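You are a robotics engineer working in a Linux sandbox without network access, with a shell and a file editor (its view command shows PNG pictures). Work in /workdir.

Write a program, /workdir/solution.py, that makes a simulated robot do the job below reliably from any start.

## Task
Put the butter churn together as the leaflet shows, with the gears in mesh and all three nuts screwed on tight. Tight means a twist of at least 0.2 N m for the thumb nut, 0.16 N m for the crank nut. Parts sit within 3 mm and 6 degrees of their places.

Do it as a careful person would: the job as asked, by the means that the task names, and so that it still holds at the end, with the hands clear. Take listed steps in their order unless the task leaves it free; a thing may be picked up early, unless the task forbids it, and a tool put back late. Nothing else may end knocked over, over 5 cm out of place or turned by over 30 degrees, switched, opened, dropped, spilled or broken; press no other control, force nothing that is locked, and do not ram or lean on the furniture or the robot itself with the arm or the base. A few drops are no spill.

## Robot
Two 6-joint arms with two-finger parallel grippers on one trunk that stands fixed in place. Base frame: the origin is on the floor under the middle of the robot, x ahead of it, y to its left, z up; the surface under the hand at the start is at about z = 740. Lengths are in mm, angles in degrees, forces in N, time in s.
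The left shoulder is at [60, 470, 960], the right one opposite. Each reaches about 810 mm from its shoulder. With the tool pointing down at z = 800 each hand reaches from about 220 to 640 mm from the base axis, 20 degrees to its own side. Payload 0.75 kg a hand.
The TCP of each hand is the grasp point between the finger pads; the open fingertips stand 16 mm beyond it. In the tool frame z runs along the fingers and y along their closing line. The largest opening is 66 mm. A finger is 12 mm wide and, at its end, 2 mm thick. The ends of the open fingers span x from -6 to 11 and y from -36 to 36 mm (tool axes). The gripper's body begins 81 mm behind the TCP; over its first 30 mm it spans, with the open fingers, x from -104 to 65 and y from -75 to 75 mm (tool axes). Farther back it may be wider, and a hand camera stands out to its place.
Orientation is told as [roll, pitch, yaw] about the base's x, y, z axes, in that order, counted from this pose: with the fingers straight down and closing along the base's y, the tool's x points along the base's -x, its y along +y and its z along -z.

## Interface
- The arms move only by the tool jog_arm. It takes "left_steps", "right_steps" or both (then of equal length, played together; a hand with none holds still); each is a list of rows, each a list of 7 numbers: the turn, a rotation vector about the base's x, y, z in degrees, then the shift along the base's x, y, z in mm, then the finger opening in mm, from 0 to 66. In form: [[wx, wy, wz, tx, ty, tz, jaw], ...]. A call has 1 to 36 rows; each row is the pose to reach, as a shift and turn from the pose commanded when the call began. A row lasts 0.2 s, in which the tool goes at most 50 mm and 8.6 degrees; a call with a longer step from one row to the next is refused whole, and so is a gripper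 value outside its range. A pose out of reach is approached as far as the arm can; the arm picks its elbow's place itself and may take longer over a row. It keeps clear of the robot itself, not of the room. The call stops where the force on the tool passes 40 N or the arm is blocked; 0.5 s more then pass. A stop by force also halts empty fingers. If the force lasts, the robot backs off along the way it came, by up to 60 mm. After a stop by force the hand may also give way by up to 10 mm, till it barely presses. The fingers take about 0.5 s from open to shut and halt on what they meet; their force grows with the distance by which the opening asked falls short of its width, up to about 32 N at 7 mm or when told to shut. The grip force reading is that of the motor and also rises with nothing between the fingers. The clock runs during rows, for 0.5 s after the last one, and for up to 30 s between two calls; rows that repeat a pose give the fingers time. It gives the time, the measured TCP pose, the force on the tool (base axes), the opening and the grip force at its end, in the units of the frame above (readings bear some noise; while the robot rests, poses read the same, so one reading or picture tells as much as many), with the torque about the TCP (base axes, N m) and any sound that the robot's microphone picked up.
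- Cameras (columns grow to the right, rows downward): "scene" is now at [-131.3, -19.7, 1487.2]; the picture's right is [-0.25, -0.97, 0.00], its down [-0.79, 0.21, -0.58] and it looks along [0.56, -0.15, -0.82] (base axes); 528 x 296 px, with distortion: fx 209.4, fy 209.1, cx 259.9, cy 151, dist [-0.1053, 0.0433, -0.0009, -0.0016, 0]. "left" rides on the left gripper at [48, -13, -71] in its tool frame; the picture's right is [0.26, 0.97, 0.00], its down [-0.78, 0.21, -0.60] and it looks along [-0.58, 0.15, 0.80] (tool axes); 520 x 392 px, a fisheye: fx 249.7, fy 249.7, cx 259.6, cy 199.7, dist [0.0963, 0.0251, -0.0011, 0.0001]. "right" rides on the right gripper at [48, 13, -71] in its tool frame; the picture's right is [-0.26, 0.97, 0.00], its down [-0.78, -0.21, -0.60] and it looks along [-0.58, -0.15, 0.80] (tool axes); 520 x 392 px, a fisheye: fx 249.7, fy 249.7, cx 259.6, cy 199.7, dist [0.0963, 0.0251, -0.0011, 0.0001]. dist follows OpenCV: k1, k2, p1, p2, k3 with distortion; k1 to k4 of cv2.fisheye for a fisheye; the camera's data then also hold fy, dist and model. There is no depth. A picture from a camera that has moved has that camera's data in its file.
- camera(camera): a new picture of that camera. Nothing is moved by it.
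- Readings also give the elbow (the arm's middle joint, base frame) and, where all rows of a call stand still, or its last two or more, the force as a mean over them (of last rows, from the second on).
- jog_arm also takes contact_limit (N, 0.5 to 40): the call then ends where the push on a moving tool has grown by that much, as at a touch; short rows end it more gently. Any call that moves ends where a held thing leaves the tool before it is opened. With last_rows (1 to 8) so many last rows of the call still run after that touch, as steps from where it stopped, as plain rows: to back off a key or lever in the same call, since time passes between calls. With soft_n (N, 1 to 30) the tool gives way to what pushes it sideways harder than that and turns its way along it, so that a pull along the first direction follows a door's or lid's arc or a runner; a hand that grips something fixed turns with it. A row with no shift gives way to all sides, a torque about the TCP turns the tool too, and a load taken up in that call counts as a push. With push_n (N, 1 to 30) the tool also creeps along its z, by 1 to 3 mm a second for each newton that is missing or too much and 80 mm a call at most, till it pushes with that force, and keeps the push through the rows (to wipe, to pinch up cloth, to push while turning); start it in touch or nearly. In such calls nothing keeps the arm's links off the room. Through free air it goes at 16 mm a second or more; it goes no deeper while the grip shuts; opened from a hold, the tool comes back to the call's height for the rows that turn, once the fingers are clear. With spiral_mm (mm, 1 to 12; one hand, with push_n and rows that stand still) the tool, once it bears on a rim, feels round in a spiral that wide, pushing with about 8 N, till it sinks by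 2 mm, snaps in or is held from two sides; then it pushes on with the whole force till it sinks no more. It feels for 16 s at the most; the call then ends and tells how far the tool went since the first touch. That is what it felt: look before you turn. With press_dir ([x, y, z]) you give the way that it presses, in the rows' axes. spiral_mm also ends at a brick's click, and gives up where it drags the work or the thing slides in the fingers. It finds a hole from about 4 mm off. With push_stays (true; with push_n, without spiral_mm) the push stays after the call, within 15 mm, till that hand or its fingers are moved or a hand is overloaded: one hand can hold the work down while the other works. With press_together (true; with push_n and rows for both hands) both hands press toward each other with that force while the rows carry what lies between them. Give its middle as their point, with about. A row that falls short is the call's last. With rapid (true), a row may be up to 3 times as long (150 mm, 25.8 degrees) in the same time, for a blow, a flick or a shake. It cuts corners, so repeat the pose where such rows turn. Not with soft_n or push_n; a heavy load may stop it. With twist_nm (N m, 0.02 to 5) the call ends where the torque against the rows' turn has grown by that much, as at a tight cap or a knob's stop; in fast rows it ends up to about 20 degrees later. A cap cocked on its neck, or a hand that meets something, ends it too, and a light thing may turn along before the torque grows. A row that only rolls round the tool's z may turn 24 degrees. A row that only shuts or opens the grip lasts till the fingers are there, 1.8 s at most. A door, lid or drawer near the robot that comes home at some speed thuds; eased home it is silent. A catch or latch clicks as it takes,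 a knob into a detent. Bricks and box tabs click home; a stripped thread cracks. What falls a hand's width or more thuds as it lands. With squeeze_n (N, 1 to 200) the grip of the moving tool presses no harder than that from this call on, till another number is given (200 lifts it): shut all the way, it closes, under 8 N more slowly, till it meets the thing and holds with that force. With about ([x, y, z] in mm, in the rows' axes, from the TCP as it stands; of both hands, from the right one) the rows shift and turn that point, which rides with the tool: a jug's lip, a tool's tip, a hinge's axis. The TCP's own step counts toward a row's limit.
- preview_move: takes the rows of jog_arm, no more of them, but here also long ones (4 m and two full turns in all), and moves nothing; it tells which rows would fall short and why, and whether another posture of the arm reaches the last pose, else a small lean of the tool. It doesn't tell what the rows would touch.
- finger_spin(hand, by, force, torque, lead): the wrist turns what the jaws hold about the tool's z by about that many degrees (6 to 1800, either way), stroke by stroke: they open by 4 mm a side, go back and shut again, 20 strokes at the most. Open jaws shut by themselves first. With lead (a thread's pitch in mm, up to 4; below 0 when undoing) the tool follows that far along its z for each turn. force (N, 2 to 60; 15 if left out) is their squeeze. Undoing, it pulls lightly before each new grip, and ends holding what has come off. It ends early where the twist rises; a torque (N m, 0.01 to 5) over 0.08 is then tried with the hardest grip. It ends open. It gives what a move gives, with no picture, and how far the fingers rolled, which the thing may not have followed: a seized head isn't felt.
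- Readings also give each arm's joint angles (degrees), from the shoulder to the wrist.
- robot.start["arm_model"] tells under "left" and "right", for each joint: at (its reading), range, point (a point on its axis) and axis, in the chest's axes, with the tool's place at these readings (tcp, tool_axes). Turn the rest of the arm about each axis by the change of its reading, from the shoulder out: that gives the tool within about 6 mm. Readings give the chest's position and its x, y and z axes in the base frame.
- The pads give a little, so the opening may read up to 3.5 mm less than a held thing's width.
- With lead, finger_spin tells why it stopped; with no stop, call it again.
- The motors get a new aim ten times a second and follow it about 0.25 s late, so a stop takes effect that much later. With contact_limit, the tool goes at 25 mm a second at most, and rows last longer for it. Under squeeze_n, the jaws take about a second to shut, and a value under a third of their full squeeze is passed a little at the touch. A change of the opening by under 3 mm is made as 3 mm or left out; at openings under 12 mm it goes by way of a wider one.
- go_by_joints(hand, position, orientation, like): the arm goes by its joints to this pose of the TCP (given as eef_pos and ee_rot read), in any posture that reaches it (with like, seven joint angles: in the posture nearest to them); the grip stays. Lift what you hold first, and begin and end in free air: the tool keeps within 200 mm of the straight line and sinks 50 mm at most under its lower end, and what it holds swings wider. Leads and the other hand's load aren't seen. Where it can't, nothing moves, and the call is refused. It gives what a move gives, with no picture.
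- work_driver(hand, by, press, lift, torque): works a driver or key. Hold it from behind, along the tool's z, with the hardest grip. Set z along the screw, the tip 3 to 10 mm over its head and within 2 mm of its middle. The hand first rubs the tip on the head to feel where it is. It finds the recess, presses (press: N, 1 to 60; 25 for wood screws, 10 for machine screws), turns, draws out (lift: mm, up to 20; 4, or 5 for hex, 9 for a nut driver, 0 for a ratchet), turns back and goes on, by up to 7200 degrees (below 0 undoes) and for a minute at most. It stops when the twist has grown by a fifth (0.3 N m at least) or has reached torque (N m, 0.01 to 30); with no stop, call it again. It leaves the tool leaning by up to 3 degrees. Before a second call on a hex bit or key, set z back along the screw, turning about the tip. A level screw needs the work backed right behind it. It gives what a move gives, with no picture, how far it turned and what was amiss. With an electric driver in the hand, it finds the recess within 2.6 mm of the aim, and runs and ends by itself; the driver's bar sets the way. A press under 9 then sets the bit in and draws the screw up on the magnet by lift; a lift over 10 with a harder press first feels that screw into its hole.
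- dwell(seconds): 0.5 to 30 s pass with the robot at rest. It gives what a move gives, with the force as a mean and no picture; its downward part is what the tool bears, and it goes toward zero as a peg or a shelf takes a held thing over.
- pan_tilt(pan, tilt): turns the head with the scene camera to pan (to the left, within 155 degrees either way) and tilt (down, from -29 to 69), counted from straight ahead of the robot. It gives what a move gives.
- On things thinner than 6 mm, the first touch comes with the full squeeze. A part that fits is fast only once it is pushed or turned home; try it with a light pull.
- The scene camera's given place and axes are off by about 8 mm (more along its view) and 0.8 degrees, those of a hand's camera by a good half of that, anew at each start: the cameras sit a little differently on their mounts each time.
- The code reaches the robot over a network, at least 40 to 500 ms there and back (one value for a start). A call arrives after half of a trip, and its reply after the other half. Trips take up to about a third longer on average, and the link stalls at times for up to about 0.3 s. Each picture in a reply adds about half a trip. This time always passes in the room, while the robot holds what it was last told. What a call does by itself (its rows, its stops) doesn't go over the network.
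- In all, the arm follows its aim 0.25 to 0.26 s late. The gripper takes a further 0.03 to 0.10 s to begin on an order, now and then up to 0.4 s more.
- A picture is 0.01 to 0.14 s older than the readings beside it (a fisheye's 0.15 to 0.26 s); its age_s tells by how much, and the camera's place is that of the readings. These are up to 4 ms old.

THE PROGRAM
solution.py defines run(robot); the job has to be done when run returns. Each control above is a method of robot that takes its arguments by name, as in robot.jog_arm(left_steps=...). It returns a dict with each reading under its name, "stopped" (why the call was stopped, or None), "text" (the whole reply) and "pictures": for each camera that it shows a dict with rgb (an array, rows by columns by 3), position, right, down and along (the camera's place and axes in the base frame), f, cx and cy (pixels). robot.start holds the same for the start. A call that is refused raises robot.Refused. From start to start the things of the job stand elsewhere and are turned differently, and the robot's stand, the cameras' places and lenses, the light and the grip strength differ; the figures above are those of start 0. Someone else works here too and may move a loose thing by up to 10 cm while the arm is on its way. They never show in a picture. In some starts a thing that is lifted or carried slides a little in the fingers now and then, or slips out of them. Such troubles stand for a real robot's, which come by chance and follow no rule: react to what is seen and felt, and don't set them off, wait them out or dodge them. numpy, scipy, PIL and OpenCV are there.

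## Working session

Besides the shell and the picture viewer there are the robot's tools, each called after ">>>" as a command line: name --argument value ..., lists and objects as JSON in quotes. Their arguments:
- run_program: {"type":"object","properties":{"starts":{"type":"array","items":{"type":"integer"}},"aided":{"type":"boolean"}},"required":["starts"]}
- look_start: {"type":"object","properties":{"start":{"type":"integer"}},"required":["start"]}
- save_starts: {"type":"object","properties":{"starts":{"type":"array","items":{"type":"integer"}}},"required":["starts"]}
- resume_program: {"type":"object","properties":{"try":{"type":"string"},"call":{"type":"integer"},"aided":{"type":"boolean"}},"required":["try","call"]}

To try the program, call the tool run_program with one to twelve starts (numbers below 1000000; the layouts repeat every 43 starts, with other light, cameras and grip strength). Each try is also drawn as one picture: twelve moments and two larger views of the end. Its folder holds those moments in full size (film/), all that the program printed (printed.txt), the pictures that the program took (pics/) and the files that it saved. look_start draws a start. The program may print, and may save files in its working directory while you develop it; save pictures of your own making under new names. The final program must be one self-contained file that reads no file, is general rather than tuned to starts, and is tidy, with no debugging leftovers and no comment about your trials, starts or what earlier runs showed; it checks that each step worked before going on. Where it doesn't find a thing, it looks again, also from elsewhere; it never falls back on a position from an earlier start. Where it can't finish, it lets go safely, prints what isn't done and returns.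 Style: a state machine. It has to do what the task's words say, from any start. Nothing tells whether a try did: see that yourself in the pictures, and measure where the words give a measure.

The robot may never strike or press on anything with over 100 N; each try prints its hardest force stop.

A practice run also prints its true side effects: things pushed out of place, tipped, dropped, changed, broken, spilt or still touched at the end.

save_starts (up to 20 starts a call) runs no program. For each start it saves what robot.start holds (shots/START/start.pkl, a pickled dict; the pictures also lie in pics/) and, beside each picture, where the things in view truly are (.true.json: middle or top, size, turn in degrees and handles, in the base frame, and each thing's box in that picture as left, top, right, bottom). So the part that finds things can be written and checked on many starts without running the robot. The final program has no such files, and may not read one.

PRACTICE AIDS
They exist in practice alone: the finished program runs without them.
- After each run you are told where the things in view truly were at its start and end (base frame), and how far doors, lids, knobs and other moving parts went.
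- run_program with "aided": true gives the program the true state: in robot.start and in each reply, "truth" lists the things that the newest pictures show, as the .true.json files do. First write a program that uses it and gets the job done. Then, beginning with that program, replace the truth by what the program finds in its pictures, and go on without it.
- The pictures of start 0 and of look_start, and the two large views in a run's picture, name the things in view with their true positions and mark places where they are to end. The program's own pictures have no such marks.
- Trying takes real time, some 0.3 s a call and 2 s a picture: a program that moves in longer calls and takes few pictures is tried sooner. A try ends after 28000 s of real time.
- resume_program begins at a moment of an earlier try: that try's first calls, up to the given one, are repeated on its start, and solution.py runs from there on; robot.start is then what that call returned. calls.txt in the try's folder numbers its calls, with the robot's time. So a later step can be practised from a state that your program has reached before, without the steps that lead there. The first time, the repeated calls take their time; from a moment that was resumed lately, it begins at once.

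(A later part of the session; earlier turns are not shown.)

View /workdir/pics/m.png

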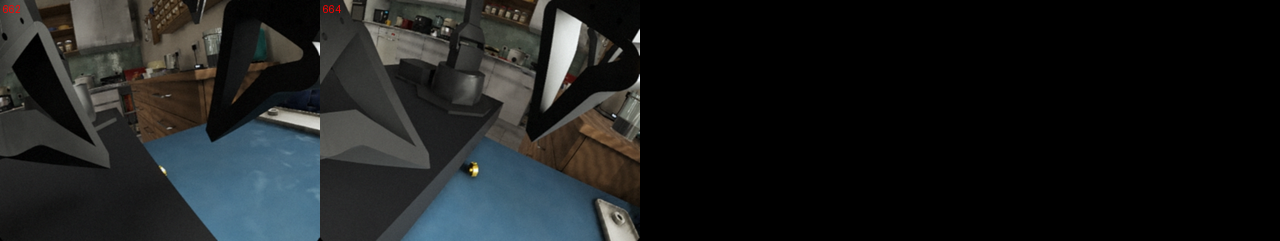

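```bash
cd /workdir; ls; ls dev; wc -l src/*; ls runs | tail -5
```

```text
dev
pics
runs
shots
solution.py
src
start0
tools
a.pkl
b.pkl
ba.py
ba1.pkl
ba2.pkl
ba3.pkl
base0.py
bench.py
bench0.pkl
bench_prep.py
coarse.pkl
cq.pkl
cq.py
cq2.py
d1.py
d2.py
d3.py
d4.py
d5.py
d6.py
d7.py
e.py
e1.py
e2.py
e2a.py
e3.py
e4.py
e5.py
ed.py
fing.pkl
fing.py
flip.pkl
hooks.py
hooks2.py
kin_dev.py
lib.py
main1.py
mk.py
mnt.pkl
o1.txt
o2.txt
p1_geo.py
p1_old.py
plot.py
r1.pkl
r2.pkl
s1.py
shapes_dev.py
show.py
sm.py
src_v1
src_v2
src_v3
src_v4
t_ask.py
t_bias.py
t_bias2.py
t_cal.py
t_cr.py
t_dbg.py
t_flip.py
t_flip2.py
t_flip3.py
t_h.py
t_jar.py
t_job.py
t_lid.py
t_lid2.py
t_lie.py
t_lie2.py
t_lie3.py
t_lie4.py
t_lie5.py
t_lie6.py
t_mnt.py
t_mnt2.py
t_mnt3.py
t_mount.py
t_play.py
t_sh.py
t_sl2.py
t_slip.py
t_sq.py
t_sq2.py
t_stop.py
t_stud.py
t_stud2.py
t_thread.py
t_tray.py
t_x.py
tr.py
x1.py
x10.py
x11.py
x12.py
x2.py
x2b.py
x3.py
x4.py
x5.py
x6.py
x7.py
x8.py
x9.py
x_drop.py
x_go.py
   282 src/p1_geo.py
   284 src/p2_parts.py
   259 src/p3_sight.py
   330 src/p4_arm.py
   262 src/p5_bench.py
   418 src/p6_hand.py
   299 src/p7_job.py
  2134 total
039_start59
040_start59
041_start59
042_start16
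043_start16
```

```bash
cd /workdir; cat src/p5_bench.py src/p7_job.py
```

```text
# ---------------------------------------------------------------- the table and what stands on it

NEAR_SIDE, FAR_SIDE, HALF_WIDTH = 180.0, 720.0, 660.0
SIGHT, CLOSE_SIGHT = 520.0, 340.0
STANDS = [(295, -55), (280, -45), (265, -35), (250, -30)]
RESTING = spread(9, 9, 2.5, 0.3, 0.3, 6)
KNOWN = spread(2.5, 2.5, 1.2, 0.3, 0.3, 2)
STEADY = spread(1.5, 1.5, 0.8, 0.2, 0.2, 0.4)
FOUND = spread(3, 3, 3, 0.3, 0.3, 10)
END_DOUBT = spread(1.4, 1.4, 0.4, 0.05, 0.05, 6)
VIEW_DOUBT = spread(1.2, 1.2, 1.2, 0.3, 0.3, 0.3)


def table_spots(picture, step, sight=SIGHT):
    """A grid over the part of the table that a picture shows."""
    spots = np.mgrid[NEAR_SIDE:FAR_SIDE:step, -HALF_WIDTH:HALF_WIDTH:step].reshape(2, -1).T
    seen = apply(inv(picture.camera), np.c_[spots, np.full(len(spots), TABLE + 15)])
    return spots[picture.shows(picture.project(seen)) & (np.linalg.norm(seen, axis=1) < sight) & (seen[:, 2] > 0)]


def tilting(thing):
    return spread(4, 4, 4, 8, 8, 0, about=thing.shape.heart)


def levelled(T):
    """The pose stood straight on its foot or on its head, unless it is askew."""
    over = pose(axes=DOWN if headlong(T) else None)
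    return T if askew(T) else upright(*T[:3, 3], yaw_of(T @ over)) @ over


class Bench:
    """All that is known of the frame, the parts and the trays."""

    def __init__(self):
        self.frame = Thing('frame', frame_shape(), green, 0.42, 1.0, range(-90, 90, 15), twins=(180,))
        self.frame.local = np.eye(4)
        self.trays = [Thing('tray', tray_shape(*size), white, 0.65, 1.9, range(0, 180, 6)) for size in ((245, 270, 14), (118, 355, 20))]
        self.parts = churn_parts()
        self.paddle_end = Thing('paddle end', paddle_end_shape(), grey, 0.45, 1.5, range(0, 90, 15))
        self.stud_end = Thing('stud end', stud_end_shape(), grey, 0.55, 1.5)
        self.named = {thing.name: thing for thing in (self.frame, *self.parts)}

    def loose(self):
        return [part for part in self.parts if part.local is None and part.held is None]

    def known(self):
        return [thing for thing in (self.frame, *self.trays, *self.parts) if thing.pose is not None]

    def floor(self, place):
        """The height of the table at a place, or of the tray there."""
        hollows = [tray.shape.solids[0].hole.distance(apply(inv(tray.pose), [(*place, TABLE)])) for tray in self.trays if tray.sure]
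        return TABLE + TRAY_FLOOR * any(depth < 0 for depth in hollows)

    def rested(self, thing, T):
        """The pose stood straight on that floor, unless it is askew or on top of something else."""
        foot = T[2, 3] - thing.shape.height * headlong(T)
        return raised(levelled(T), 0 if askew(T) or foot > TABLE + 25 else self.floor(T[:2, 3]) - foot)

    def gap(self, points, margins=0.0, without=None):
        """How much room these points have, beyond their margins, from all that stands about."""
        gap, margins = 30.0, np.broadcast_to(margins, len(points))
        for thing in self.known():
            if thing is not without and thing.held is None:
                local = apply(inv(thing.pose), points)
                near = (np.hypot(local[:, 0], local[:, 1]) < thing.rough.radius + 40) & (local[:, 2] < thing.rough.height + 40)
                if near.any():
                    gap = min(gap, float((thing.rough.distance(local[near]) - margins[near]).min()))
        return gap

    # -- the churn

    def move_churn(self, T):
        for thing in (self.frame, *self.parts):
            if thing.local is not None:
                thing.pose = T @ thing.local

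    def mount(self, part, T):
        """Notes that a part sits on the churn, by where its top is."""
        local = inv(self.frame.pose) @ T
        part.local = upright(*apply(local, (0, 0, part.shape.height))[:2], part.place[2], yaw_of(local))
        part.pose, part.sure = self.frame.pose @ part.local, True

    def seats(self, part):
        """The poses in the frame in which a part fits onto what it goes on."""
        on = self.named[part.seat.on]
        place, yaw = apply(on.local, part.place - on.place), yaw_of(on.local)
        if part.name == 'large gear':
            pinion = self.named['small gear'].local
            line = bearing(pinion[:3, 3] - place)
            yaw = line - wrap(yaw_of(pinion) - line, 30) * 12 / 30
        return [upright(*place, yaw + more) for more in range(0, 360, part.seat.period or 10)]

    def lane(self):
        """The frame's way to a stand where both hands reach it from above: first nearer, then sideways."""
        start = upright(*self.frame.pose[:2, 3], TABLE, yaw_of(self.frame.pose))
        for x, y in STANDS:
            corners = [start, shifted(start, (x - start[0, 3], 0, 0)), upright(x, y, TABLE, 180 * round(yaw_of(start) / 180))]
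            lane = [between(A, B, share) for A, B in zip(corners, corners[1:])
                    for share in np.linspace(0, 1, int(apart(A, B) / 70) + 2)[1:]]
            if not any(self.swept(tray, tray.pose, lane[-2:]) for tray in self.trays if tray.sure):
                break
        return lane

    def swept(self, thing, T, lane):
        points = apply(T, thing.rough.points) * (1, 1, 0) + (0, 0, TABLE + 5)
        return any(self.frame.shape.solids[0].distance(apply(inv(U), points)).min() < 12 for U in lane)

    def hinders(self, part, T, lane):
        """Whether a part would be in the frame's way, or too near its posts to be picked up."""
        posts = apply(lane[-1], [(POST[0], side * POST[1], 0) for side in (1, -1)])
        on_table = apply(T, part.skin)[:, 2].min() < TABLE + 3
        return np.linalg.norm((posts - T[:3, 3])[:, :2], axis=1).min() < 105 or on_table and self.swept(part, T, lane)

    # -- seeing

    @staticmethod
    def shown(picture, thing, T, sight=SIGHT + 60):
        """The share of a thing that a picture would show."""
        points = apply(inv(picture.camera) @ T, thing.rough.points)
        return float((picture.shows(picture.project(points)) & (np.linalg.norm(points, axis=1) < sight)).mean())

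    def measure(self, picture, thing, expected, doubt, camera=VIEW_DOUBT, twins=False):
        """Fits a thing near where it is expected.

        The fit tells where it was 'seen', what 'share' of it showed, its 'score' and whether it is 'good'.
        """
        view = inv(picture.camera)
        screens = [(other.rough, view @ other.pose) for other in self.known()
                   if other is not thing and other.sure and apart(other.pose, expected) < 150]

        def belief(T):
            lever = carry_over(inv(T))
            return T, doubt + lever @ camera @ lever.T

        def match(T):
            points, directions, sides = sketch(picture, thing.shape, T, screens, 900)
            pixels, normals = picture.normals(apply(T, points)[None], directions[None] @ T[:3, :3].T)
            return float(likeness(picture, pixels, normals, sides, thing.colour, 1).sum() / max(picture.shows(pixels).sum(), 1))

        prior, least = belief(view @ expected), thing.least * (0.75 if fallen(expected) else 1)
        fit = Fit(picture, thing.shape, hunt(picture, thing.shape, thing.colour, *prior, screens)[0], *prior, screens)
        if abs(fit.support - least) < 0.15:
            fit = max(fit, Fit(picture, thing.shape, prior[0], *prior, screens), key=lambda fit: fit.merit)
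        if twins and thing.twins and fit.count:
            twist = max((upright(0, 0, 0, yaw) for yaw in (0, *thing.twins)), key=lambda twist: match(fit.pose @ twist))
            fit = Fit(picture, thing.shape, fit.pose @ twist, *belief(prior[0] @ twist), screens)
        fit.seen, fit.good = picture.camera @ fit.pose, fit.support >= least and fit.count >= 25
        fit.score = fit.support + match(fit.pose) if fit.good else 0.0
        fit.share = fit.count / np.clip(len(outline(picture, thing.shape, fit.pose, whole=True)[0]), 1, 900)
        return fit

    def measure_loose(self, picture, thing, expected, doubt):
        """Fits a thing that stands, leans or lies: upright if that is nearly as good, and the better way round."""
        fit = self.measure(picture, thing, levelled(expected), doubt + tilting(thing) * askew(expected))
        if askew(fit.seen) and not fallen(fit.seen):
            level = self.measure(picture, thing, self.rested(thing, upright(*fit.seen[:3, 3], yaw_of(fit.seen))), FOUND)
            fit = level if level.score > 0.9 * min(fit.score, thing.telling) else fit
        sideways = fallen(fit.seen) and askew(fit.seen)
        if fit.count and (sideways and fit.good or thing.squat):
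            swapped = self.rested(thing, thing.swapped(fit.seen))
            other = self.measure(picture, thing, swapped, tilting(thing) / 25 if sideways else FOUND)
            chance, habit = 0.1 if sideways else 0.3, 1.2 if headlong(expected) else 1.0
            if other.count * (other.support - chance) > habit * fit.count * (fit.support - chance):
                fit, other.score = other, max(fit.score, other.score)
        return fit

    def remount(self, picture, part, guide):
        """Sees just how a part sits on the churn. Of the paddle only the end shows, once the bridge is on."""
        if part.name != 'paddle':
            fit = self.measure(picture, part, part.pose, spread(1.5, 1.5, 1, 0.3, 0.3, 3), twins=True)
        elif self.named['bridge'].done:
            fit = self.measure(picture, self.paddle_end, part.pose, END_DOUBT, VIEW_DOUBT / 100)
        else:
            fit = self.measure(picture, part, part.pose, spread(1.5, 1.5, 1, 1.5, 1.5, 12))
        if fit.good:
            self.mount(part, fit.seen)
            if part.name == guide:
                self.move_churn(fit.seen @ inv(part.local))

    def find_stud(self, picture, nut):
        """Moves a thumb nut's place from the middle of the bridge's eye to where the stud is."""
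        bridge = self.named['bridge']
        fit = self.measure(picture, self.stud_end, self.frame.pose @ self.seats(nut)[0], END_DOUBT, VIEW_DOUBT / 100)
        if fit.good:
            nut.place[:2] = (apply(inv(bridge.pose), fit.seen[:3, 3]) + bridge.place)[:2]

    def review(self, picture, wanted):
        """Checks the places of the loose parts that a picture shows from near by, and seeks those that are gone."""
        checked = [part for part in self.loose() if part.pose is not None
                   and (part is wanted or self.shown(picture, part, part.pose, CLOSE_SIGHT) > 0.8)]
        fits = [self.measure_loose(picture, part, part.pose, RESTING) for part in checked]
        finds = [(fit.score / part.telling, part, fit.seen) for part, fit in zip(checked, fits)]
        for part in checked:
            part.sure = False
        self.believe(finds, 1.0)
        self.discover([picture], checked, [wanted])
        self.believe(finds, 0.45)

    def candidates(self, picture, thing, shape, lies, near=None):
        """Poses at which a picture may show a thing."""
        spots = table_spots(picture, 7.0 if thing in self.trays else 3.5)
        if near is not None:
            spots = spots[np.linalg.norm(spots - near[:2, 3], axis=1) < 130]
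        poses = [T for _, T in sweep(picture, shape, thing.colour, spots, [upright(0, 0, TABLE + 3) @ lie for lie in lies])]
        return [T for T in poses if self.shown(picture, thing, T) > (0.5 if thing in self.trays else 0.7) and not self.taken(thing, T)]

    def standing(self, picture, thing, doubt=FOUND, near=None):
        """Fits of a thing at the places where it may stand."""
        lies = [upright(0, 0, 0, yaw) for yaw in thing.yaws]
        return [self.measure(picture, thing, T, doubt) for T in self.candidates(picture, thing, thing.rough, lies, near)]

    def upset(self, picture, part):
        """Fits of a part at the places where it may lean on something or has toppled."""
        poses = [fit.seen for fit in self.standing(picture, part, FOUND + tilting(part), part.pose)
                 if fit.good and askew(fit.seen) and not fallen(fit.seen)]
        if part.rests:
            lies = [part.lying(tilt, yaw) for tilt in part.rests for yaw in range(0, 360 if tilt < 180 else 30, 15)]
            poses += self.candidates(picture, part, part.shape, lies, part.pose)
        fits = [self.measure_loose(picture, part, T, FOUND) for T in poses]
        return [fit for fit in fits if fit.support > part.least + 0.1 and part.could_rest(fit.seen)]

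    @staticmethod
    def search(pictures, things, fits):
        """The trust, thing and pose of each fit that the pictures give for things whose places are not known."""
        finds = []
        for picture in pictures:
            finds += [(fit.score / thing.telling * min(fit.share / 0.7, 1) * (1.1 if fallen(fit.seen) else 1), thing, fit.seen)
                      for thing in things if not thing.sure for fit in fits(picture, thing)]
            picture.maps.clear()
        return finds

    def discover(self, pictures, things, perhaps_upset=(), least=1.0):
        """Looks all over the pictures for things: first the trays, then what clearly stands upright, then the rest."""
        finds = self.search(pictures, things, self.standing)
        self.believe([find for find in finds if find[1] in self.trays], 1.0)
        finds = [find for find in finds if find[1] not in self.trays]
        self.believe(finds, 1.12)
        self.believe(finds + self.search(pictures, perhaps_upset, self.upset), least)

    def believe(self, finds, least):
        """Notes the finds that deserve more trust than the least, the best first; a place that misled before counts less."""
        finds = [(trust * 0.8 ** len(thing.missed_at(T)), thing, T) for trust, thing, T in finds]
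        for trust, thing, T in sorted(finds, key=lambda find: -find[0]):
            if trust > least and not thing.sure and not self.taken(thing, T):
                self.note(thing, T)

    def taken(self, thing, T):
        return any(other.sure for other in self.overlapping(thing, T))

    def overlapping(self, thing, T):
        def within(a, A, b, B):
            return b.rough.distance(apply(inv(B) @ A, [(0, 0, 6), a.rough.heart])).min() < 6
        if thing in self.trays:
            return [tray for tray in self.trays if tray is not thing and tray.sure and apart(tray.pose, T) < 170]
        return [other for other in self.known() if other is not thing and other not in self.trays and T[2, 3] < TABLE + 60
                and (within(thing, T, other, other.pose) or within(other, other.pose, thing, T))]

    def note(self, thing, T):
        for other in self.overlapping(thing, T):
            if other.local is None:
                other.pose = None
        thing.pose, thing.sure = upright(*T[:2, 3], TABLE, yaw_of(T)) if thing in self.trays else self.rested(thing, T), True
# ---------------------------------------------------------------- the job

PATIENCE = 6
FRAME_VIEWS = [(317, 0, 0, 5.0), (283, 30, 0, 2.0), (254, 5, 55, 1.5), (254, 5, -55, 1.5)]
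SURVEYS = [[(550, 190, 0), (550, 400, 0), (330, 300, 0)], [(380, 50, -40), (620, 300, 40), (450, 470, -40), (260, 420, 40)]]


class Job:
    """The state machine: each state is a method that gives the next one."""

    def __init__(self, robot):
        self.robot, self.bench = robot, Bench()
        self.hands = {side: Hand(robot, side, self.bench) for side in ('left', 'right')}
        self.hand, self.part = None, None
        self.sightings, self.marks, self.setbacks = [], [], Counter()
        self.surveyed = False

    def run(self):
        state = self.start
        while state is not None:
            try:
                state = state()
            except (Trouble, self.robot.Refused) as trouble:
                print(f'{state.__name__}: {trouble}')
                self.setbacks[self.part] += 1
                if state == self.give_up:
                    state = self.let_go
                elif state == self.let_go:
                    state = self.report
                else:
                    state = self.recover if self.setbacks[self.part] <= PATIENCE else self.give_up

    def park(self, but=None):
        for hand in self.hands.values():
            if hand.side != but:
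                hand.park()

    def use(self, side):
        """Makes one hand the working one, with the other out of its way."""
        self.park(but=side)
        self.hand = self.hands[side]
        return self.hand

    def drawn_in(self):
        frame = self.bench.frame
        return apart(frame.pose, self.bench.lane()[-1]) < 25 or any(part.local is not None for part in self.bench.parts)

    def frame_from_above(self):
        """The frame's pose as the head's camera shows it."""
        frame = self.bench.frame
        for pan, tilt in ((0, 48), (25, 55), (-25, 55)):
            self.robot.pan_tilt(pan=pan, tilt=tilt)
            picture = Picture(self.robot.camera(camera='scene')['pictures']['scene'])
            picture.camera = picture.told
            spots = table_spots(picture, 7.0, 1200)
            spots = spots[np.abs(spots[:, 1] - 12 * pan) < 300]
            for merit, T in sweep(picture, frame.shape, green, spots, [upright(0, 0, TABLE, yaw) for yaw in frame.yaws], 1):
                if merit > 0.45:
                    return T
        raise Trouble('the frame is not to be seen')

    def study_frame(self, hand, sightings, marks):
        """Looks at the frame from several sides, and after each picture works out the arms' errors anew."""
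        frame, count = self.bench.frame, 0
        for distance, lean, roll, _ in FRAME_VIEWS:
            picture = hand.view(apply(frame.pose, (0, 0, 50)), distance, lean, roll, gauge=True)
            doubt = FRAME_VIEWS[count][3]
            fit = self.bench.measure(picture, frame, frame.pose, spread(8, 8, 0.3, 0.2, 0.2, 5),
                                     spread(*[3 * doubt] * 3, *[doubt] * 3), twins=not sightings)
            if fit.support > 0.5:
                count += 1
                sightings.append((hand, picture.joints, fit, len(marks) - 1))
                marks[-1][2] = yaw_of(fit.seen)
                marks[:] = calibrate(list(self.hands.values()), sightings, marks)
                self.bench.move_churn(upright(*marks[-1][:2], TABLE, marks[-1][2]))
        return count

    def move_together(self, goals):
        count = int(max(apart(hand.pose, goal) for hand, goal in goals.items()) / 10) + 2
        aims = {hand: [hand.aim(*row) for row in zip(*hand.course([hand.pose, goal], eased(count)))] for hand, goal in goals.items()}
        reply = self.robot.jog_arm(**{hand.side + '_steps': hand.rows_for(rows) for hand, rows in aims.items()})
        for hand, rows in aims.items():
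            hand.account(reply, rows[-1])
        if reply['stopped']:
            raise Trouble(f'the frame does not come along: {reply["stopped"]}')

    def behold(self, part, height=0.0):
        """Makes sure by sight that a part is on the churn, so high above its seat."""
        hand, bench = self.use(part.side), self.bench
        for roll in (None, 40, -40):
            picture = hand.snap() if roll is None else hand.view(apply(part.pose, part.shape.heart), 170, roll=roll)
            hand.see_churn(picture, part.seat.guide)
            fit = bench.measure(picture, part, raised(part.pose, height), spread(2, 2, 3, 1.5, 1.5, 3))
            error = apply(inv(bench.frame.pose), fit.seen[:3, 3]) - part.place
            if fit.good and norm(error[:2]) < 5 and abs(error[2] - height) < 4:
                return bench.mount(part, fit.seen)
        part.local, part.pose, part.sure = None, fit.seen, fit.good
        raise Trouble(f'the {part.name} does not sit in its place')

    # -- states

    def start(self):
        self.park()
        return self.choose

    def choose(self):
        bench = self.bench
        self.part = next((part for part in bench.parts if not part.done), None)
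        if self.part is None:
            return self.finish
        if not bench.frame.sure:
            return self.locate
        if not self.surveyed or self.part.pose is None:
            return self.survey
        if not self.drawn_in():
            lane = bench.lane()
            self.part = next((part for part in bench.loose() if part.pose is not None and bench.hinders(part, part.pose, lane)), None)
            return self.draw_in if self.part is None else self.find
        if self.part.local is not None:
            return self.resume if self.part.thread else self.inspect
        return self.aim

    def locate(self):
        """Finds the frame, and by it the arms' own errors."""
        self.park()
        first = self.frame_from_above()
        self.bench.move_churn(first)
        sightings, marks = list(self.sightings), [*self.marks, np.r_[first[:2, 3], yaw_of(first)]]
        counts = []
        for hand in self.hands.values():
            counts.append(self.study_frame(hand, sightings, marks))
            hand.park()
        if min(counts) < 2 or apart(self.frame_from_above(), first) > 15:
            calibrate(list(self.hands.values()), self.sightings, self.marks)
            raise Trouble('the frame was not seen in one place throughout')
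        self.sightings, self.marks, self.bench.frame.sure = sightings, marks, True
        return self.choose

    def survey(self):
        """Looks over the whole table for the loose parts and the trays."""
        loose = self.bench.loose()
        for part in loose:
            part.sure = False
        pictures, things = [], [*self.bench.trays, *loose]
        for places, perhaps_upset, least in zip(SURVEYS, ((), loose), (1.0, 0.85)):
            for hand in self.hands.values():
                self.use(hand.side)
                pictures += [hand.view((x, hand.sign * y, TABLE), 330, roll=hand.sign * roll) for x, y, roll in places]
            self.bench.discover(pictures, things, perhaps_upset, least)
            if all(thing.sure for thing in things):
                break
        self.surveyed = True
        for part in loose:
            part.pose = part.pose if part.sure else None
        if self.part.pose is None:
            raise Trouble(f'the {self.part.name} is not to be seen')
        return self.choose

    def draw_in(self):
        """Slides the frame by its posts to where both hands reach it from above."""
        frame, lane = self.bench.frame, self.bench.lane()
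        posts = sorted((POST, POST * (1, -1)), key=lambda post: -apply(frame.pose, (*post, 0))[1])
        for hand, post in zip(self.hands.values(), posts):
            grasp = hand.best_grasp(frame, Grip(post, 75, POST_TOP, 46, 11.0, 32))
            if grasp.tool is None:
                raise Trouble(f'the {hand.side} hand cannot reach the frame')
            hand.reach_for(grasp)
        frame.sure = False
        for hand in self.hands.values():
            hand.clasp('post', 11.0)
        holds = {hand: inv(upright(*frame.pose[:2, 3], TABLE, yaw_of(frame.pose))) @ hand.pose for hand in self.hands.values()}
        for T in lane:
            self.move_together({hand: shifted(T, (-6, 0, 0)) @ hold for hand, hold in holds.items()})
            self.bench.move_churn(T)
        for hand in self.hands.values():
            hand.grip(46)
        for hand in self.hands.values():
            hand.release(46)
        return self.choose

    def aim(self):
        """Sees, with an empty hand, just how the things sit that the next part has to fit."""
        bench, part, seat = self.bench, self.part, self.part.seat
        hand = self.use(part.side)
        picture = hand.view(apply(bench.frame.pose, (*part.place[:2], STUD_TOP)), 140)
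        if not hand.see_churn(picture, 'frame') and not hand.see_churn(picture, seat.guide):
            bench.frame.sure = False
            raise Trouble('the churn is not where it was')
        for name in dict.fromkeys([seat.guide, seat.on] + ['small gear'] * (part.name == 'large gear')):
            if name != 'frame':
                bench.remount(picture, bench.named[name], seat.guide)
        if part.thread and seat.on == 'bridge':
            bench.find_stud(picture, part)
        return self.find

    def find(self):
        """Looks at the part and its neighbours from above, and round about if it is gone."""
        part = self.part
        hand = self.use(part.side)
        place = apply(part.pose, part.shape.heart)
        for distance, roll in ((250, 0), (330, 50), (330, -50)):
            self.bench.review(hand.view(place, distance, roll=roll), part)
            if part.sure:
                return self.pick
        part.pose = None
        raise Trouble(f'the {part.name} is gone from its place')

    def pick(self):
        part = self.part
        for side in sorted(self.hands, key=lambda side: side != part.side):
            grasp = self.hands[side].best_grasp(part, part.best_grip)
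            if grasp.tool is not None:
                part.misses.append((part.pose, part.pose @ grasp.tool))
                self.use(side).pick_up(grasp)
                part.misses.pop()
                return self.put_on if self.drawn_in() else self.set_aside
        part.misses.append((part.pose, part.pose))
        raise Trouble(f'no hand can take the {part.name} where it is')

    def set_aside(self):
        """Puts the part down where it is in nobody's way and easy to take."""
        self.hand.set_down(self.hand.free_spot(self.hands[self.part.side], self.bench.lane()))
        return self.choose

    def put_on(self):
        hand, part = self.hand, self.part
        seat = hand.best_seat() if hand.side == part.side else None
        if seat is None:
            self.setbacks[part] += 0.5
            return self.set_aside
        hand.hover(seat)
        if part.thread:
            hand.start_thread(seat)
            return self.screw
        hand.lower(seat)
        hand.release(part.grip.opening - 2)
        self.bench.mount(part, part.pose)
        return self.inspect

    def resume(self):
        """Brings the fingers back around a nut that is on its stud."""
        hand, nut = self.use(self.part.side), self.part
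        if not hand.see_churn(hand.view(apply(nut.pose, nut.shape.heart), 140), nut.seat.guide):
            self.bench.frame.sure = False
            raise Trouble('the churn is not where it was')
        self.behold(nut, nut.still_to_go)
        hand.jaw = nut.grip.opening - 4
        hand.go(hand.around(nut, 30))
        hand.travel(hand.around(nut, 3), 10)
        return self.screw

    def screw(self):
        self.hand.tighten(self.part)
        return self.inspect

    def inspect(self):
        """Checks that the part sits in its place."""
        self.behold(self.part)
        self.part.done = True
        return self.choose

    def recover(self):
        """Gets both hands into free air after a setback."""
        for hand in self.hands.values():
            hand.sure = False
            if hand.dropped:
                part, hand.cargo = hand.cargo, None
                part.pose, part.held, part.sure = upright(*apply(hand.pose, part.held[:3, 3])[:2], TABLE), None, False
            if hand.cargo is None and hand.jaw == 0:
                hand.release(min(hand.opening + 20, OPEN))
            clear = hand.cleared(raised(hand.pose, 10))
            hand.slide(clear)
        if self.hand is not None and self.hand.cargo is not None:
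            return self.put_on if self.bench.frame.sure and self.drawn_in() and self.setbacks[self.part] % 2 else self.set_aside
        return self.choose

    def give_up(self):
        if self.hand is not None and self.hand.cargo is not None and not self.hand.dropped:
            self.hand.slide(self.hand.cleared(self.hand.pose))
            self.set_aside()
        return self.let_go

    def let_go(self):
        for hand in self.hands.values():
            if hand.jaw == 0:
                hand.release(min(hand.opening + 20, OPEN))
        return self.finish()

    def finish(self):
        self.park()
        return self.report

    def report(self):
        missing = [part.name for part in self.bench.parts if not part.done]
        print('Not in place: ' + ', '.join(missing) + '.' if missing else 'The churn is put together.')


def run(robot):
    Job(robot).run()
```

```bash
cd /workdir; cat src/p6_hand.py
```

```text
# ---------------------------------------------------------------- a hand at work

CLEAR = 10.0
BACK_OFF = 70.0
LIFT = 40.0
SEATED = 3.0
STROKE = 158.0
FINGERTIP = 16.2
PAD_MIDDLE = 3.0
OVER_RIM = 10.0

Grasp = namedtuple('Grasp', 'cost thing grip tool')


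def grasp_pose(thing, grip, yaw, lean):
    """The tool's pose in the axes of the thing that it pinches."""
    axes = turn((0, 0, yaw)) @ turn((0, -lean, 0)) @ DOWN
    slant = np.radians(abs(lean))
    point = np.r_[grip.at, grip.tip + (FINGERTIP - grip.pinch[2]) * np.cos(slant) + 5.5 * np.sin(slant)]
    return pose(turn((0, 0, yaw * thing.round)) @ point - axes @ grip.pinch, axes)


def variants(grip):
    """A grip, and its stand-ins for cramped places, each with what it costs to fall back on it."""
    yield 0, grip
    yield 1, grip._replace(opening=grip.width + 10)
    if grip.tip < OVER_RIM < grip.top - 4.5:
        yield 3, grip._replace(tip=OVER_RIM, opening=grip.width + 10)


class Hand(Arm):
    """An arm that knows the bench and handles its things."""

    def __init__(self, robot, side, bench):
        super().__init__(robot, side)
        self.bench, self.sign = bench, np.sign(self.chain.shoulder[1])
        self.idle_twists, self.bad_spots = [-0.13], []

    # -- getting about

    def room(self, T, opening, without=None):
        """The hand's room from all things, and from the table but for the fingers' ends."""
        points, margins = hand_skin(round(opening))
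        points = apply(T, points)
        return min((points[:, 2] - margins)[margins > 5].min() - TABLE, self.bench.gap(points, margins, without))

    def load_room(self, T):
        """The load's room, even if it slides down."""
        if self.cargo is None:
            return np.inf
        points = apply(raised(T @ self.cargo.held, -self.cargo.leeway), self.cargo.skin)
        return min(points[:, 2].min() - TABLE, self.bench.gap(points))

    def within_reach(self, T):
        """The pose, drawn toward the shoulder if need be."""
        out = self.chain.wrist(T) - self.chain.shoulder
        excess = norm(out[:2]) - np.sqrt(max(REACH ** 2 - out[2] ** 2, 0))
        return shifted(T, -max(excess, 0) * unit(out * (1, 1, 0)))

    def cleared(self, T):
        """The pose, raised till the hand and its load are well clear of all things."""
        for height in range(0, 300, 6):
            U = self.within_reach(raised(T, height))
            if min(self.room(U, max(self.jaw, self.opening)), self.load_room(U)) >= CLEAR:
                break
        return U

    def go(self, goal):
        """Goes to a pose, over whatever is in the way."""
        if not self.sure:
            self.anchor()
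        way = self.way(goal)
        lifts = maximum_filter1d([(self.cleared(T) - T)[2, 3] for T in way], 5)
        lifts = np.minimum(np.maximum.accumulate(lifts), np.maximum.accumulate(lifts[::-1])[::-1])
        path = [self.within_reach(raised(T, lift)) for T, lift in zip(way, lifts)]
        if lifts[0] > 0:
            self.travel(path[0], 20)
        self.follow([self.pose, *path[1:]], 35 if self.cargo is None else 25)
        if lifts[-1] > 0:
            self.travel(goal, 15)

    def park(self):
        place = np.array([330, self.sign * 380, 1010.0])
        if norm(self.pose[:3, 3] - place) > 25:
            self.jaw = OPEN
            self.go(pose(place, self.axes(place, 0, -self.sign * 20)))
        self.sure = False

    def view(self, place, distance, lean=0, roll=0, gauge=False):
        """A picture with this place in the part of it that the fingers leave free."""
        offset = np.array([48, 0, -71]) + distance * np.array([-0.31, 0, 0.95])
        for lean in range(lean, 46):
            axes = self.axes(place, lean, roll)
            T = pose(place - axes @ offset, axes)
            if self.stretch(T) < REACH - 8:
                break
        self.jaw = OPEN
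        self.go(self.cleared(T))
        return self.snap(gauge)

    def strain(self, poses, grip, without=None, roll=0.0):
        """How awkward it is to shut or open at the first pose and pass the others: infinite where that is not possible."""
        if max(map(self.stretch, poses)) > REACH - 2 or any(map(self.meets_trunk, poses)):
            return np.inf
        shutting = min(self.room(poses[0], opening, without) for opening in (grip.width + 2, (grip.width + grip.opening) / 2))
        if shutting < -2:
            return np.inf
        room, joints = min(shutting + 4, *(self.room(T, grip.opening, without) for T in poses)), self.joints_for(poses[0])
        low, high = self.chain.limits.T
        if room < -2 or joints[4] < 15 or (joints < low + 8).any() or (joints > high - 8).any():
            return np.inf
        points = apply(poses[0], hand_skin(round(grip.opening))[0])
        beyond = (points[:, 0] - 0.58 * (points[:, 2] - TABLE)).max() - 645
        wrist = abs(joints[5] - roll) / 60 + max(35 - joints[4], 0) / 10 + max(abs(joints[3]) - 90, 0) / 10
        return wrist + 0.8 * max(6 - room, 0) + np.clip(beyond / 15, 0, 2)

    # -- taking

    def best_grasp(self, thing, usual):
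        if not fallen(thing.pose):
            heading = bearing(thing.pose[:3, 3] - self.chain.shoulder) - yaw_of(thing.pose)
            ways = list(itertools.product(range(usual.lean, 39, 3), usual.yaws or heading + np.arange(-150, 151, 15)))
        else:
            upward = bearing(thing.pose[2, :3])
            leans, skews = (range(120, 152, 4), range(0, 360, 15)) if headlong(thing.pose) else (range(12, 140, 4), (0, 15, -15))
            ways = [(side * lean, upward + 90 * (1 + side) + skew) for lean in leans for side in (1, -1) for skew in skews]
        best = Grasp(np.inf, thing, usual, None)
        for (extra, grip), (lean, yaw) in itertools.product(variants(usual), ways):
            cost = extra + abs(abs(lean) - grip.lean) / (5 if fallen(thing.pose) else 10) + 3 * (lean != 0 and not any(grip.pinch[:2]))
            if cost < best.cost:
                tool = grasp_pose(thing, grip, yaw, lean)
                T = thing.pose @ tool
                cost += 2 * sum(abs(U[:3, 1] @ T[:3, 1]) > 0.75 for U in thing.missed_at(thing.pose))
                cost += self.strain([T, backed(T, BACK_OFF / 2), backed(T, BACK_OFF), raised(T, LIFT)], grip, thing)
                best = min(best, Grasp(cost, thing, grip, tool), key=lambda grasp: grasp.cost)
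        return best

    def reach_for(self, grasp):
        """Brings the open fingers around a thing, looking twice on the way."""
        thing, self.jaw = grasp.thing, grasp.grip.opening
        self.go(backed(thing.pose @ grasp.tool, BACK_OFF))
        for doubt, distance, pace in ((RESTING, 28, 20), (KNOWN, 5, 10)):
            fit = self.bench.measure_loose(self.snap(), thing, thing.pose, doubt)
            swung = tilt_of(inv(thing.pose) @ fit.seen) > 25
            thing.pose = fit.seen if fit.good else thing.pose
            if swung or not fit.good:
                thing.sure = False
                raise Trouble(f'the {thing.name} is not where it was')
            self.travel(backed(thing.pose @ grasp.tool, distance), pace)
        self.settle(thing.pose @ grasp.tool, grasp.grip.pinch, (0.7, 0.8, 1.1))

    def clasp(self, name, width, leeway=2.8):
        if abs(self.grip(0) - width) > leeway:
            raise Trouble(f'the fingers closed to {self.opening:.0f} mm, not on the {name}')

    def pick_up(self, grasp):
        part, grip = grasp.thing, grasp.grip
        self.reach_for(grasp)
        if self.grip(0) > grip.width + 2.8 and not fallen(part.pose):
            self.grip(grip.opening)
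            self.settle(raised(part.pose @ grasp.tool, 2.5), grip.pinch, (1, 0.8, 1.5))
        self.clasp(part.name, grip.width, grip.width / 2 if fallen(part.pose) else 2.8)
        held = inv(self.pose) @ part.pose
        part.held = part.grasped = shifted(held, (0, -apply(held @ grasp.tool, part.grip.pinch)[1], 0))
        self.cargo, part.score = part, 0.0
        self.travel(raised(self.pose, LIFT), 12)
        self.check_hold(self.snap(), first=True)

    def check_hold(self, picture, first=False):
        """Sees how the load lies in the fingers. It may have slid or swung; a nut, once lifted, can only slide straight down."""
        part = self.cargo

        def measure(drop, slack):
            held = shifted(part.grasped, -drop * part.grasped[:3, 2])
            lever = carry_over(inv(held))
            play = (1.5 * slack, 1, 1.5 * slack, 1.5, 2.5 * slack, 2.5)
            if part.thread and not first:
                play = (0.3, 0.3, slack, 0.3, 0.3, 0.3)
            doubt = lever @ spread(*play, about=part.grip.pinch) @ lever.T
            return self.bench.measure(picture, part, picture.tool @ held, doubt, VIEW_DOUBT / 100, first)
        fit, slid = measure(0, 1), False
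        if not 0 < 0.9 * part.score < fit.score:
            for other in (measure(drop, 3) for drop in np.arange(0, part.leeway, 7)):
                if other.score > (1.0 if slid else 1.08) * fit.score and part.could_hang(inv(picture.tool) @ other.seen):
                    fit, slid = other, True
        if fit.score > 0.55 * part.score:
            part.held, part.score = inv(picture.tool) @ fit.seen, fit.score
            part.grasped = part.held if slid or first else part.grasped
        part.pose = picture.tool @ part.held

    def release(self, opening):
        """Lets go and draws the fingers back."""
        if self.cargo is not None:
            self.cargo.pose, self.cargo.held, self.cargo = self.pose @ self.cargo.held, None, None
        self.relax()
        self.grip(opening)
        self.travel(self.within_reach(backed(self.pose, 55)), 15)

    # -- putting down

    def holding(self, T):
        """The tool's pose that holds the load at T."""
        return T @ inv(self.cargo.held)

    def gap_to(self, T):
        """The shift and turn that would bring the load to T."""
        return self.miss(self.holding(T), self.cargo.held[:3, 3])

    def lie_on(self, spot, yaw, tilt):
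        """The load's pose on a spot of the table, tipped toward the side that lets the hand stand steeper."""
        part = self.cargo
        axes = turn((0, 0, yaw)) @ turn(tilt * unit(np.cross(UP, part.held[2, :3]) + 1e-9))
        points = part.skin @ axes.T
        return pose((*(spot - points[:, :2].mean(0) * (tilt > 60)), self.bench.floor(spot) - points[:, 2].min()), axes)

    def free_spot(self, taker, lane):
        """A pose for the load that leaves room around it and that the taker reaches with ease: upright, if that can be."""
        part, bench, best = self.cargo, self.bench, (18.0, None)
        now = self.pose[:2, 3]
        tilts = [(0, 0), (1, 8), (2, 16), (3.5, 22)] + [(4, 33), (4.5, 44), (5.5, 54)] * part.squat
        tilts += [(9 + step, rest + 8 * step) for rest in part.rests[:1] for step in range(3)]
        spots = sorted(np.mgrid[240:500:20, -380:390:20].reshape(2, -1).T, key=lambda spot: norm(spot - now))
        for spot, (extra, tilt), yaw in itertools.product(spots, tilts, range(0, 360, 30)):
            cost = extra + norm(spot - now) / 100 + 3 * sum(norm(spot - bad) < 60 for bad in self.bad_spots)
            if cost < best[0]:
                T = self.lie_on(spot, yaw, tilt)
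                cost += 2 * abs(T[:2, 2] @ unit(spot - taker.chain.shoulder[:2])) * (tilt > 60)
                easy = taker.stretch(pose(T[:3, 3] + (part.grip.tip + 90) * UP, taker.axes(T[:3, 3], part.grip.lean))) < REACH - 25
                if cost < best[0] and easy and bench.gap(apply(T, part.skin)) > 25 and not bench.hinders(part, T, lane):
                    cost += self.strain([self.holding(raised(T, height)) for height in (0, LIFT)], part.grip)
                    best = min(best, (cost, T), key=lambda choice: choice[0])
        if best[1] is None:
            raise Trouble(f'there is no room to put the {part.name} down')
        return best[1]

    def set_down(self, T):
        part = self.cargo
        self.bad_spots.append(T[:2, 3])
        self.go(self.holding(raised(T, 25)))
        self.check_hold(self.snap())
        self.travel(self.holding(raised(T, 6)), 10)
        self.bad_spots.pop()
        for _ in range(4):
            before = self.gap_to(T)[2]
            self.dip((0, 0, min(before, 0) - 3), part.held[:3, 3])
            if self.gap_to(T)[2] < before + 1:
                break
        self.release(max(part.grip.opening, self.opening + 16))
        if tilt_of(T) < 60:
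            part.pose = self.bench.rested(part, upright(*part.pose[:3, 3], yaw_of(part.pose)))

    # -- putting on

    def see_churn(self, picture, guide):
        """Brings the churn's place up to date by one of its parts, if that shows. A glimpse of the frame can only refine it."""
        guide = self.bench.named[guide]
        expected = upright(*guide.pose[:2, 3], TABLE + guide.place[2], yaw_of(guide.pose))
        for doubt in (KNOWN, RESTING):
            fit = self.bench.measure(picture, guide, expected, doubt)
            if guide is self.bench.frame and fit.share < 0.3:
                fit = self.bench.measure(picture, guide, expected, STEADY)
            if fit.good:
                self.bench.move_churn(fit.seen @ inv(guide.local))
                return True
        return False

    def watch(self):
        picture = self.snap()
        self.check_hold(picture)
        return self.see_churn(picture, self.cargo.seat.guide)

    def best_seat(self):
        """The load's pose in the frame that this hand reaches most easily, or None if it is held badly for that."""
        part = self.cargo
        lean = tilt_of(pose(axes=DOWN) @ part.held)
        if part.thread and (lean > 4.5 or norm(part.held[:2, 3]) > 2.0) or part.seat.period and lean > 45:
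            return None
        seats = self.bench.seats(part)
        strains = [self.strain([self.holding(raised(self.bench.frame.pose @ seat, height)) for height in (0, part.seat.entry + 30)],
                               part.grip, roll=-110 if part.thread else 0) for seat in seats]
        return seats[np.argmin(strains)] if min(strains) < np.inf else None

    def hover(self, seat):
        """Brings the load to just above where it meets its seat; where it hides the churn, the camera looks from the side."""
        part, frame = self.cargo, self.bench.frame

        def above(height):
            return self.holding(raised(frame.pose @ seat, part.seat.entry + height))
        door = self.holding(shifted(frame.pose @ seat, frame.pose[:3, :3] @ part.seat.door)) if part.seat.door else above(24)
        for aside in (0, 100, -100):
            self.go(self.cleared(self.within_reach(door @ pose((0, aside, 0)))))
            if self.watch():
                break
        else:
            frame.sure = False
            raise Trouble('the churn is not where it was')
        if aside:
            self.go(self.cleared(door))
        top = above(20 if part.seat.door else (self.pose - above(0))[2, 3])
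        self.travel(top, 15)
        self.settle(top, part.held[:3, 3], (1.5, 3, 1.5), 3)
        self.watch()
        self.travel(above(10), 15)
        self.settle(above(6), part.held[:3, 3], (1.2, 2.5, 1.2), 4)
        self.watch()

    def feel_about(self, seat, attempt):
        """Lifts the load off what it has met, and comes down a little to one side."""
        if attempt % 3 == 0:
            self.watch()
        gap = self.gap_to(self.bench.frame.pose @ seat)
        aside = turn((0, 0, 137.5 * attempt)) @ (0.7 * np.sqrt(max(attempt - 2, 0)), 0, 0)
        period = self.cargo.seat.period
        twist = gap[5] + (0, 0, 3, -3, 6, -6)[attempt % 6] * (0.2 if period == 360 else 1) if period else 0
        self.peck(0.8 * (gap[:3] + aside) * (1, 1, 0), self.cargo.held[:3, 3], -twist * self.chain.sense)

    def lower(self, seat):
        """Feels the load onto what it goes on, and down till it sits."""
        part, attempts = self.cargo, 0
        aim = height = -self.gap_to(self.bench.frame.pose @ seat)[2]
        while height > SEATED or (height < aim + 1.5 and height > -SEATED):
            gap = self.gap_to(self.bench.frame.pose @ seat)
            if height > aim + 3.5:
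                if part.seat.entry > 15 and height < min(SEATED + attempts / 2, 5.5):
                    break
                if attempts == 18:
                    raise Trouble(f'the {part.name} stays {height:.0f} mm above its seat')
                self.feel_about(seat, attempts)
                attempts += 1
            elif 14 < height < part.seat.entry - 2:
                aim = max(height - 14, 6)
                centre = self.gap_to(self.bench.frame.pose @ pose(part.place, seat[:3, :3]))[:2]
                self.slide(shifted(self.pose, np.r_[0.5 * (centre - np.clip(centre, -1.5, 1.5)), aim - height]))
            else:
                aim = min(max(height - 12, -4), part.seat.entry - 6, height - 3)
                self.dip(np.r_[gap[:2] * (height > part.seat.entry), aim - height], part.held[:3, 3])
            height = -self.gap_to(self.bench.frame.pose @ seat)[2]

    # -- screwing

    def start_thread(self, seat):
        """Stands the nut on its stud and gives it a first turn, in which it has to stay there."""
        nut = self.cargo

        def off_stud():
            self.watch()
            return self.gap_to(raised(self.bench.frame.pose @ seat, nut.seat.entry))[:3]
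        self.dip(self.gap_to(raised(self.bench.frame.pose @ seat, nut.seat.entry - 5))[:3], nut.held[:3, 3])
        for attempt in range(7):
            gap = off_stud()
            if norm(gap[:2]) < 1.2 + 0.1 * attempt and abs(gap[2]) < SEATED:
                break
            self.peck(0.8 * gap * (1, 1, 0), nut.held[:3, 3])
        if norm(gap[:2]) > 3.5 or abs(gap[2]) > 2 * SEATED or tilt_of(self.pose @ pose(axes=DOWN)) > 8:
            raise Trouble(f'the {nut.name} does not stand straight on its stud')
        before, angle = self.pose, self.joints[5]
        stopped = self.roll(STROKE - angle, 12, twist_nm=0.15)['stopped']
        nut.turned = self.joints[5] - angle
        drawn_down = (before - self.pose)[2, 3] > 0.45 * PITCH * nut.turned / 360
        if stopped or norm(off_stud()[:2]) > (3.2 if drawn_down else 1.8):
            self.roll(-nut.turned, 16)
            raise Trouble(f'the thread of the {nut.name} did not take')
        self.bench.mount(nut, self.pose @ nut.held)
        nut.held, self.cargo = None, None

    def around(self, nut, height=0.0):
        """The tool's pose, rolled as it is now, that pinches a nut on its stud."""
        height += nut.still_to_go + nut.grip.tip + 1 + FINGERTIP
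        return nut.pose @ upright(0, 0, height, yaw_of(inv(nut.pose) @ self.pose @ pose(axes=DOWN))) @ pose(axes=DOWN)

    def check_around(self, nut, leeway):
        if norm(self.miss(self.around(nut), nut.grip.pinch)[:2]) > leeway:
            raise Trouble(f'the fingers do not stay around the {nut.name}')

    def regrip(self, nut, firmly=False):
        """Opens, rolls back well above the bridge and shuts again. A firm grip lies deeper, with the nut in the middle of the pads."""
        self.relax()
        self.grip(nut.grip.opening - 4)
        self.settle(self.around(nut, 4), nut.grip.pinch, (2, 2.5, 3))
        self.check_around(nut, 5)
        self.roll(-STROKE - self.joints[5], 23)
        self.check_around(nut, 10)
        self.settle(self.around(nut) @ pose((-PAD_MIDDLE * firmly, 0, 2 * firmly)), nut.grip.pinch, (1, 1.5, 1.5))
        self.clasp(nut.name, nut.grip.width)

    def run_down(self, nut):
        """Turns a nut stroke by stroke till it is nearly down, and notes the twist that the wrist reads meanwhile."""
        while nut.turned < nut.thread.turn - 60:
            if self.joints[5] > STROKE - 25 or self.jaw > 0:
                self.regrip(nut)
            angle = self.joints[5]
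            self.roll(min(STROKE - 12 - angle, nut.thread.turn - 50 - nut.turned), 16, twist_nm=0.15)
            nut.turned += self.joints[5] - angle
            if self.reply['stopped']:
                break
            self.idle_twists.append(self.twist)

    def wrench(self, nut):
        """Turns on in small steps till the nut is tight or the fingers slide over its knurl; gives the greatest twist."""
        self.regrip(nut, firmly=True)
        most, borne = 0.0, 0
        while most < nut.thread.twist and borne < 70 and self.joints[5] < STROKE - 12 and self.opening > nut.grip.width - 2:
            step = 2.5 if most > 0.1 else 6
            self.roll(step, axis=PAD_MIDDLE)
            most = max(most, np.median(self.idle_twists) - self.twist)
            borne += step * (most > 0.1)
            nut.turned += step
        return most

    def tighten(self, nut):
        for _ in range(3):
            self.run_down(nut)
            twist = self.wrench(nut)
            if twist > nut.thread.needed + 0.02:
                break
        self.release(nut.grip.opening - 4)
        if twist < nut.thread.needed:
            raise Trouble(f'the {nut.name} is not tight yet')
```

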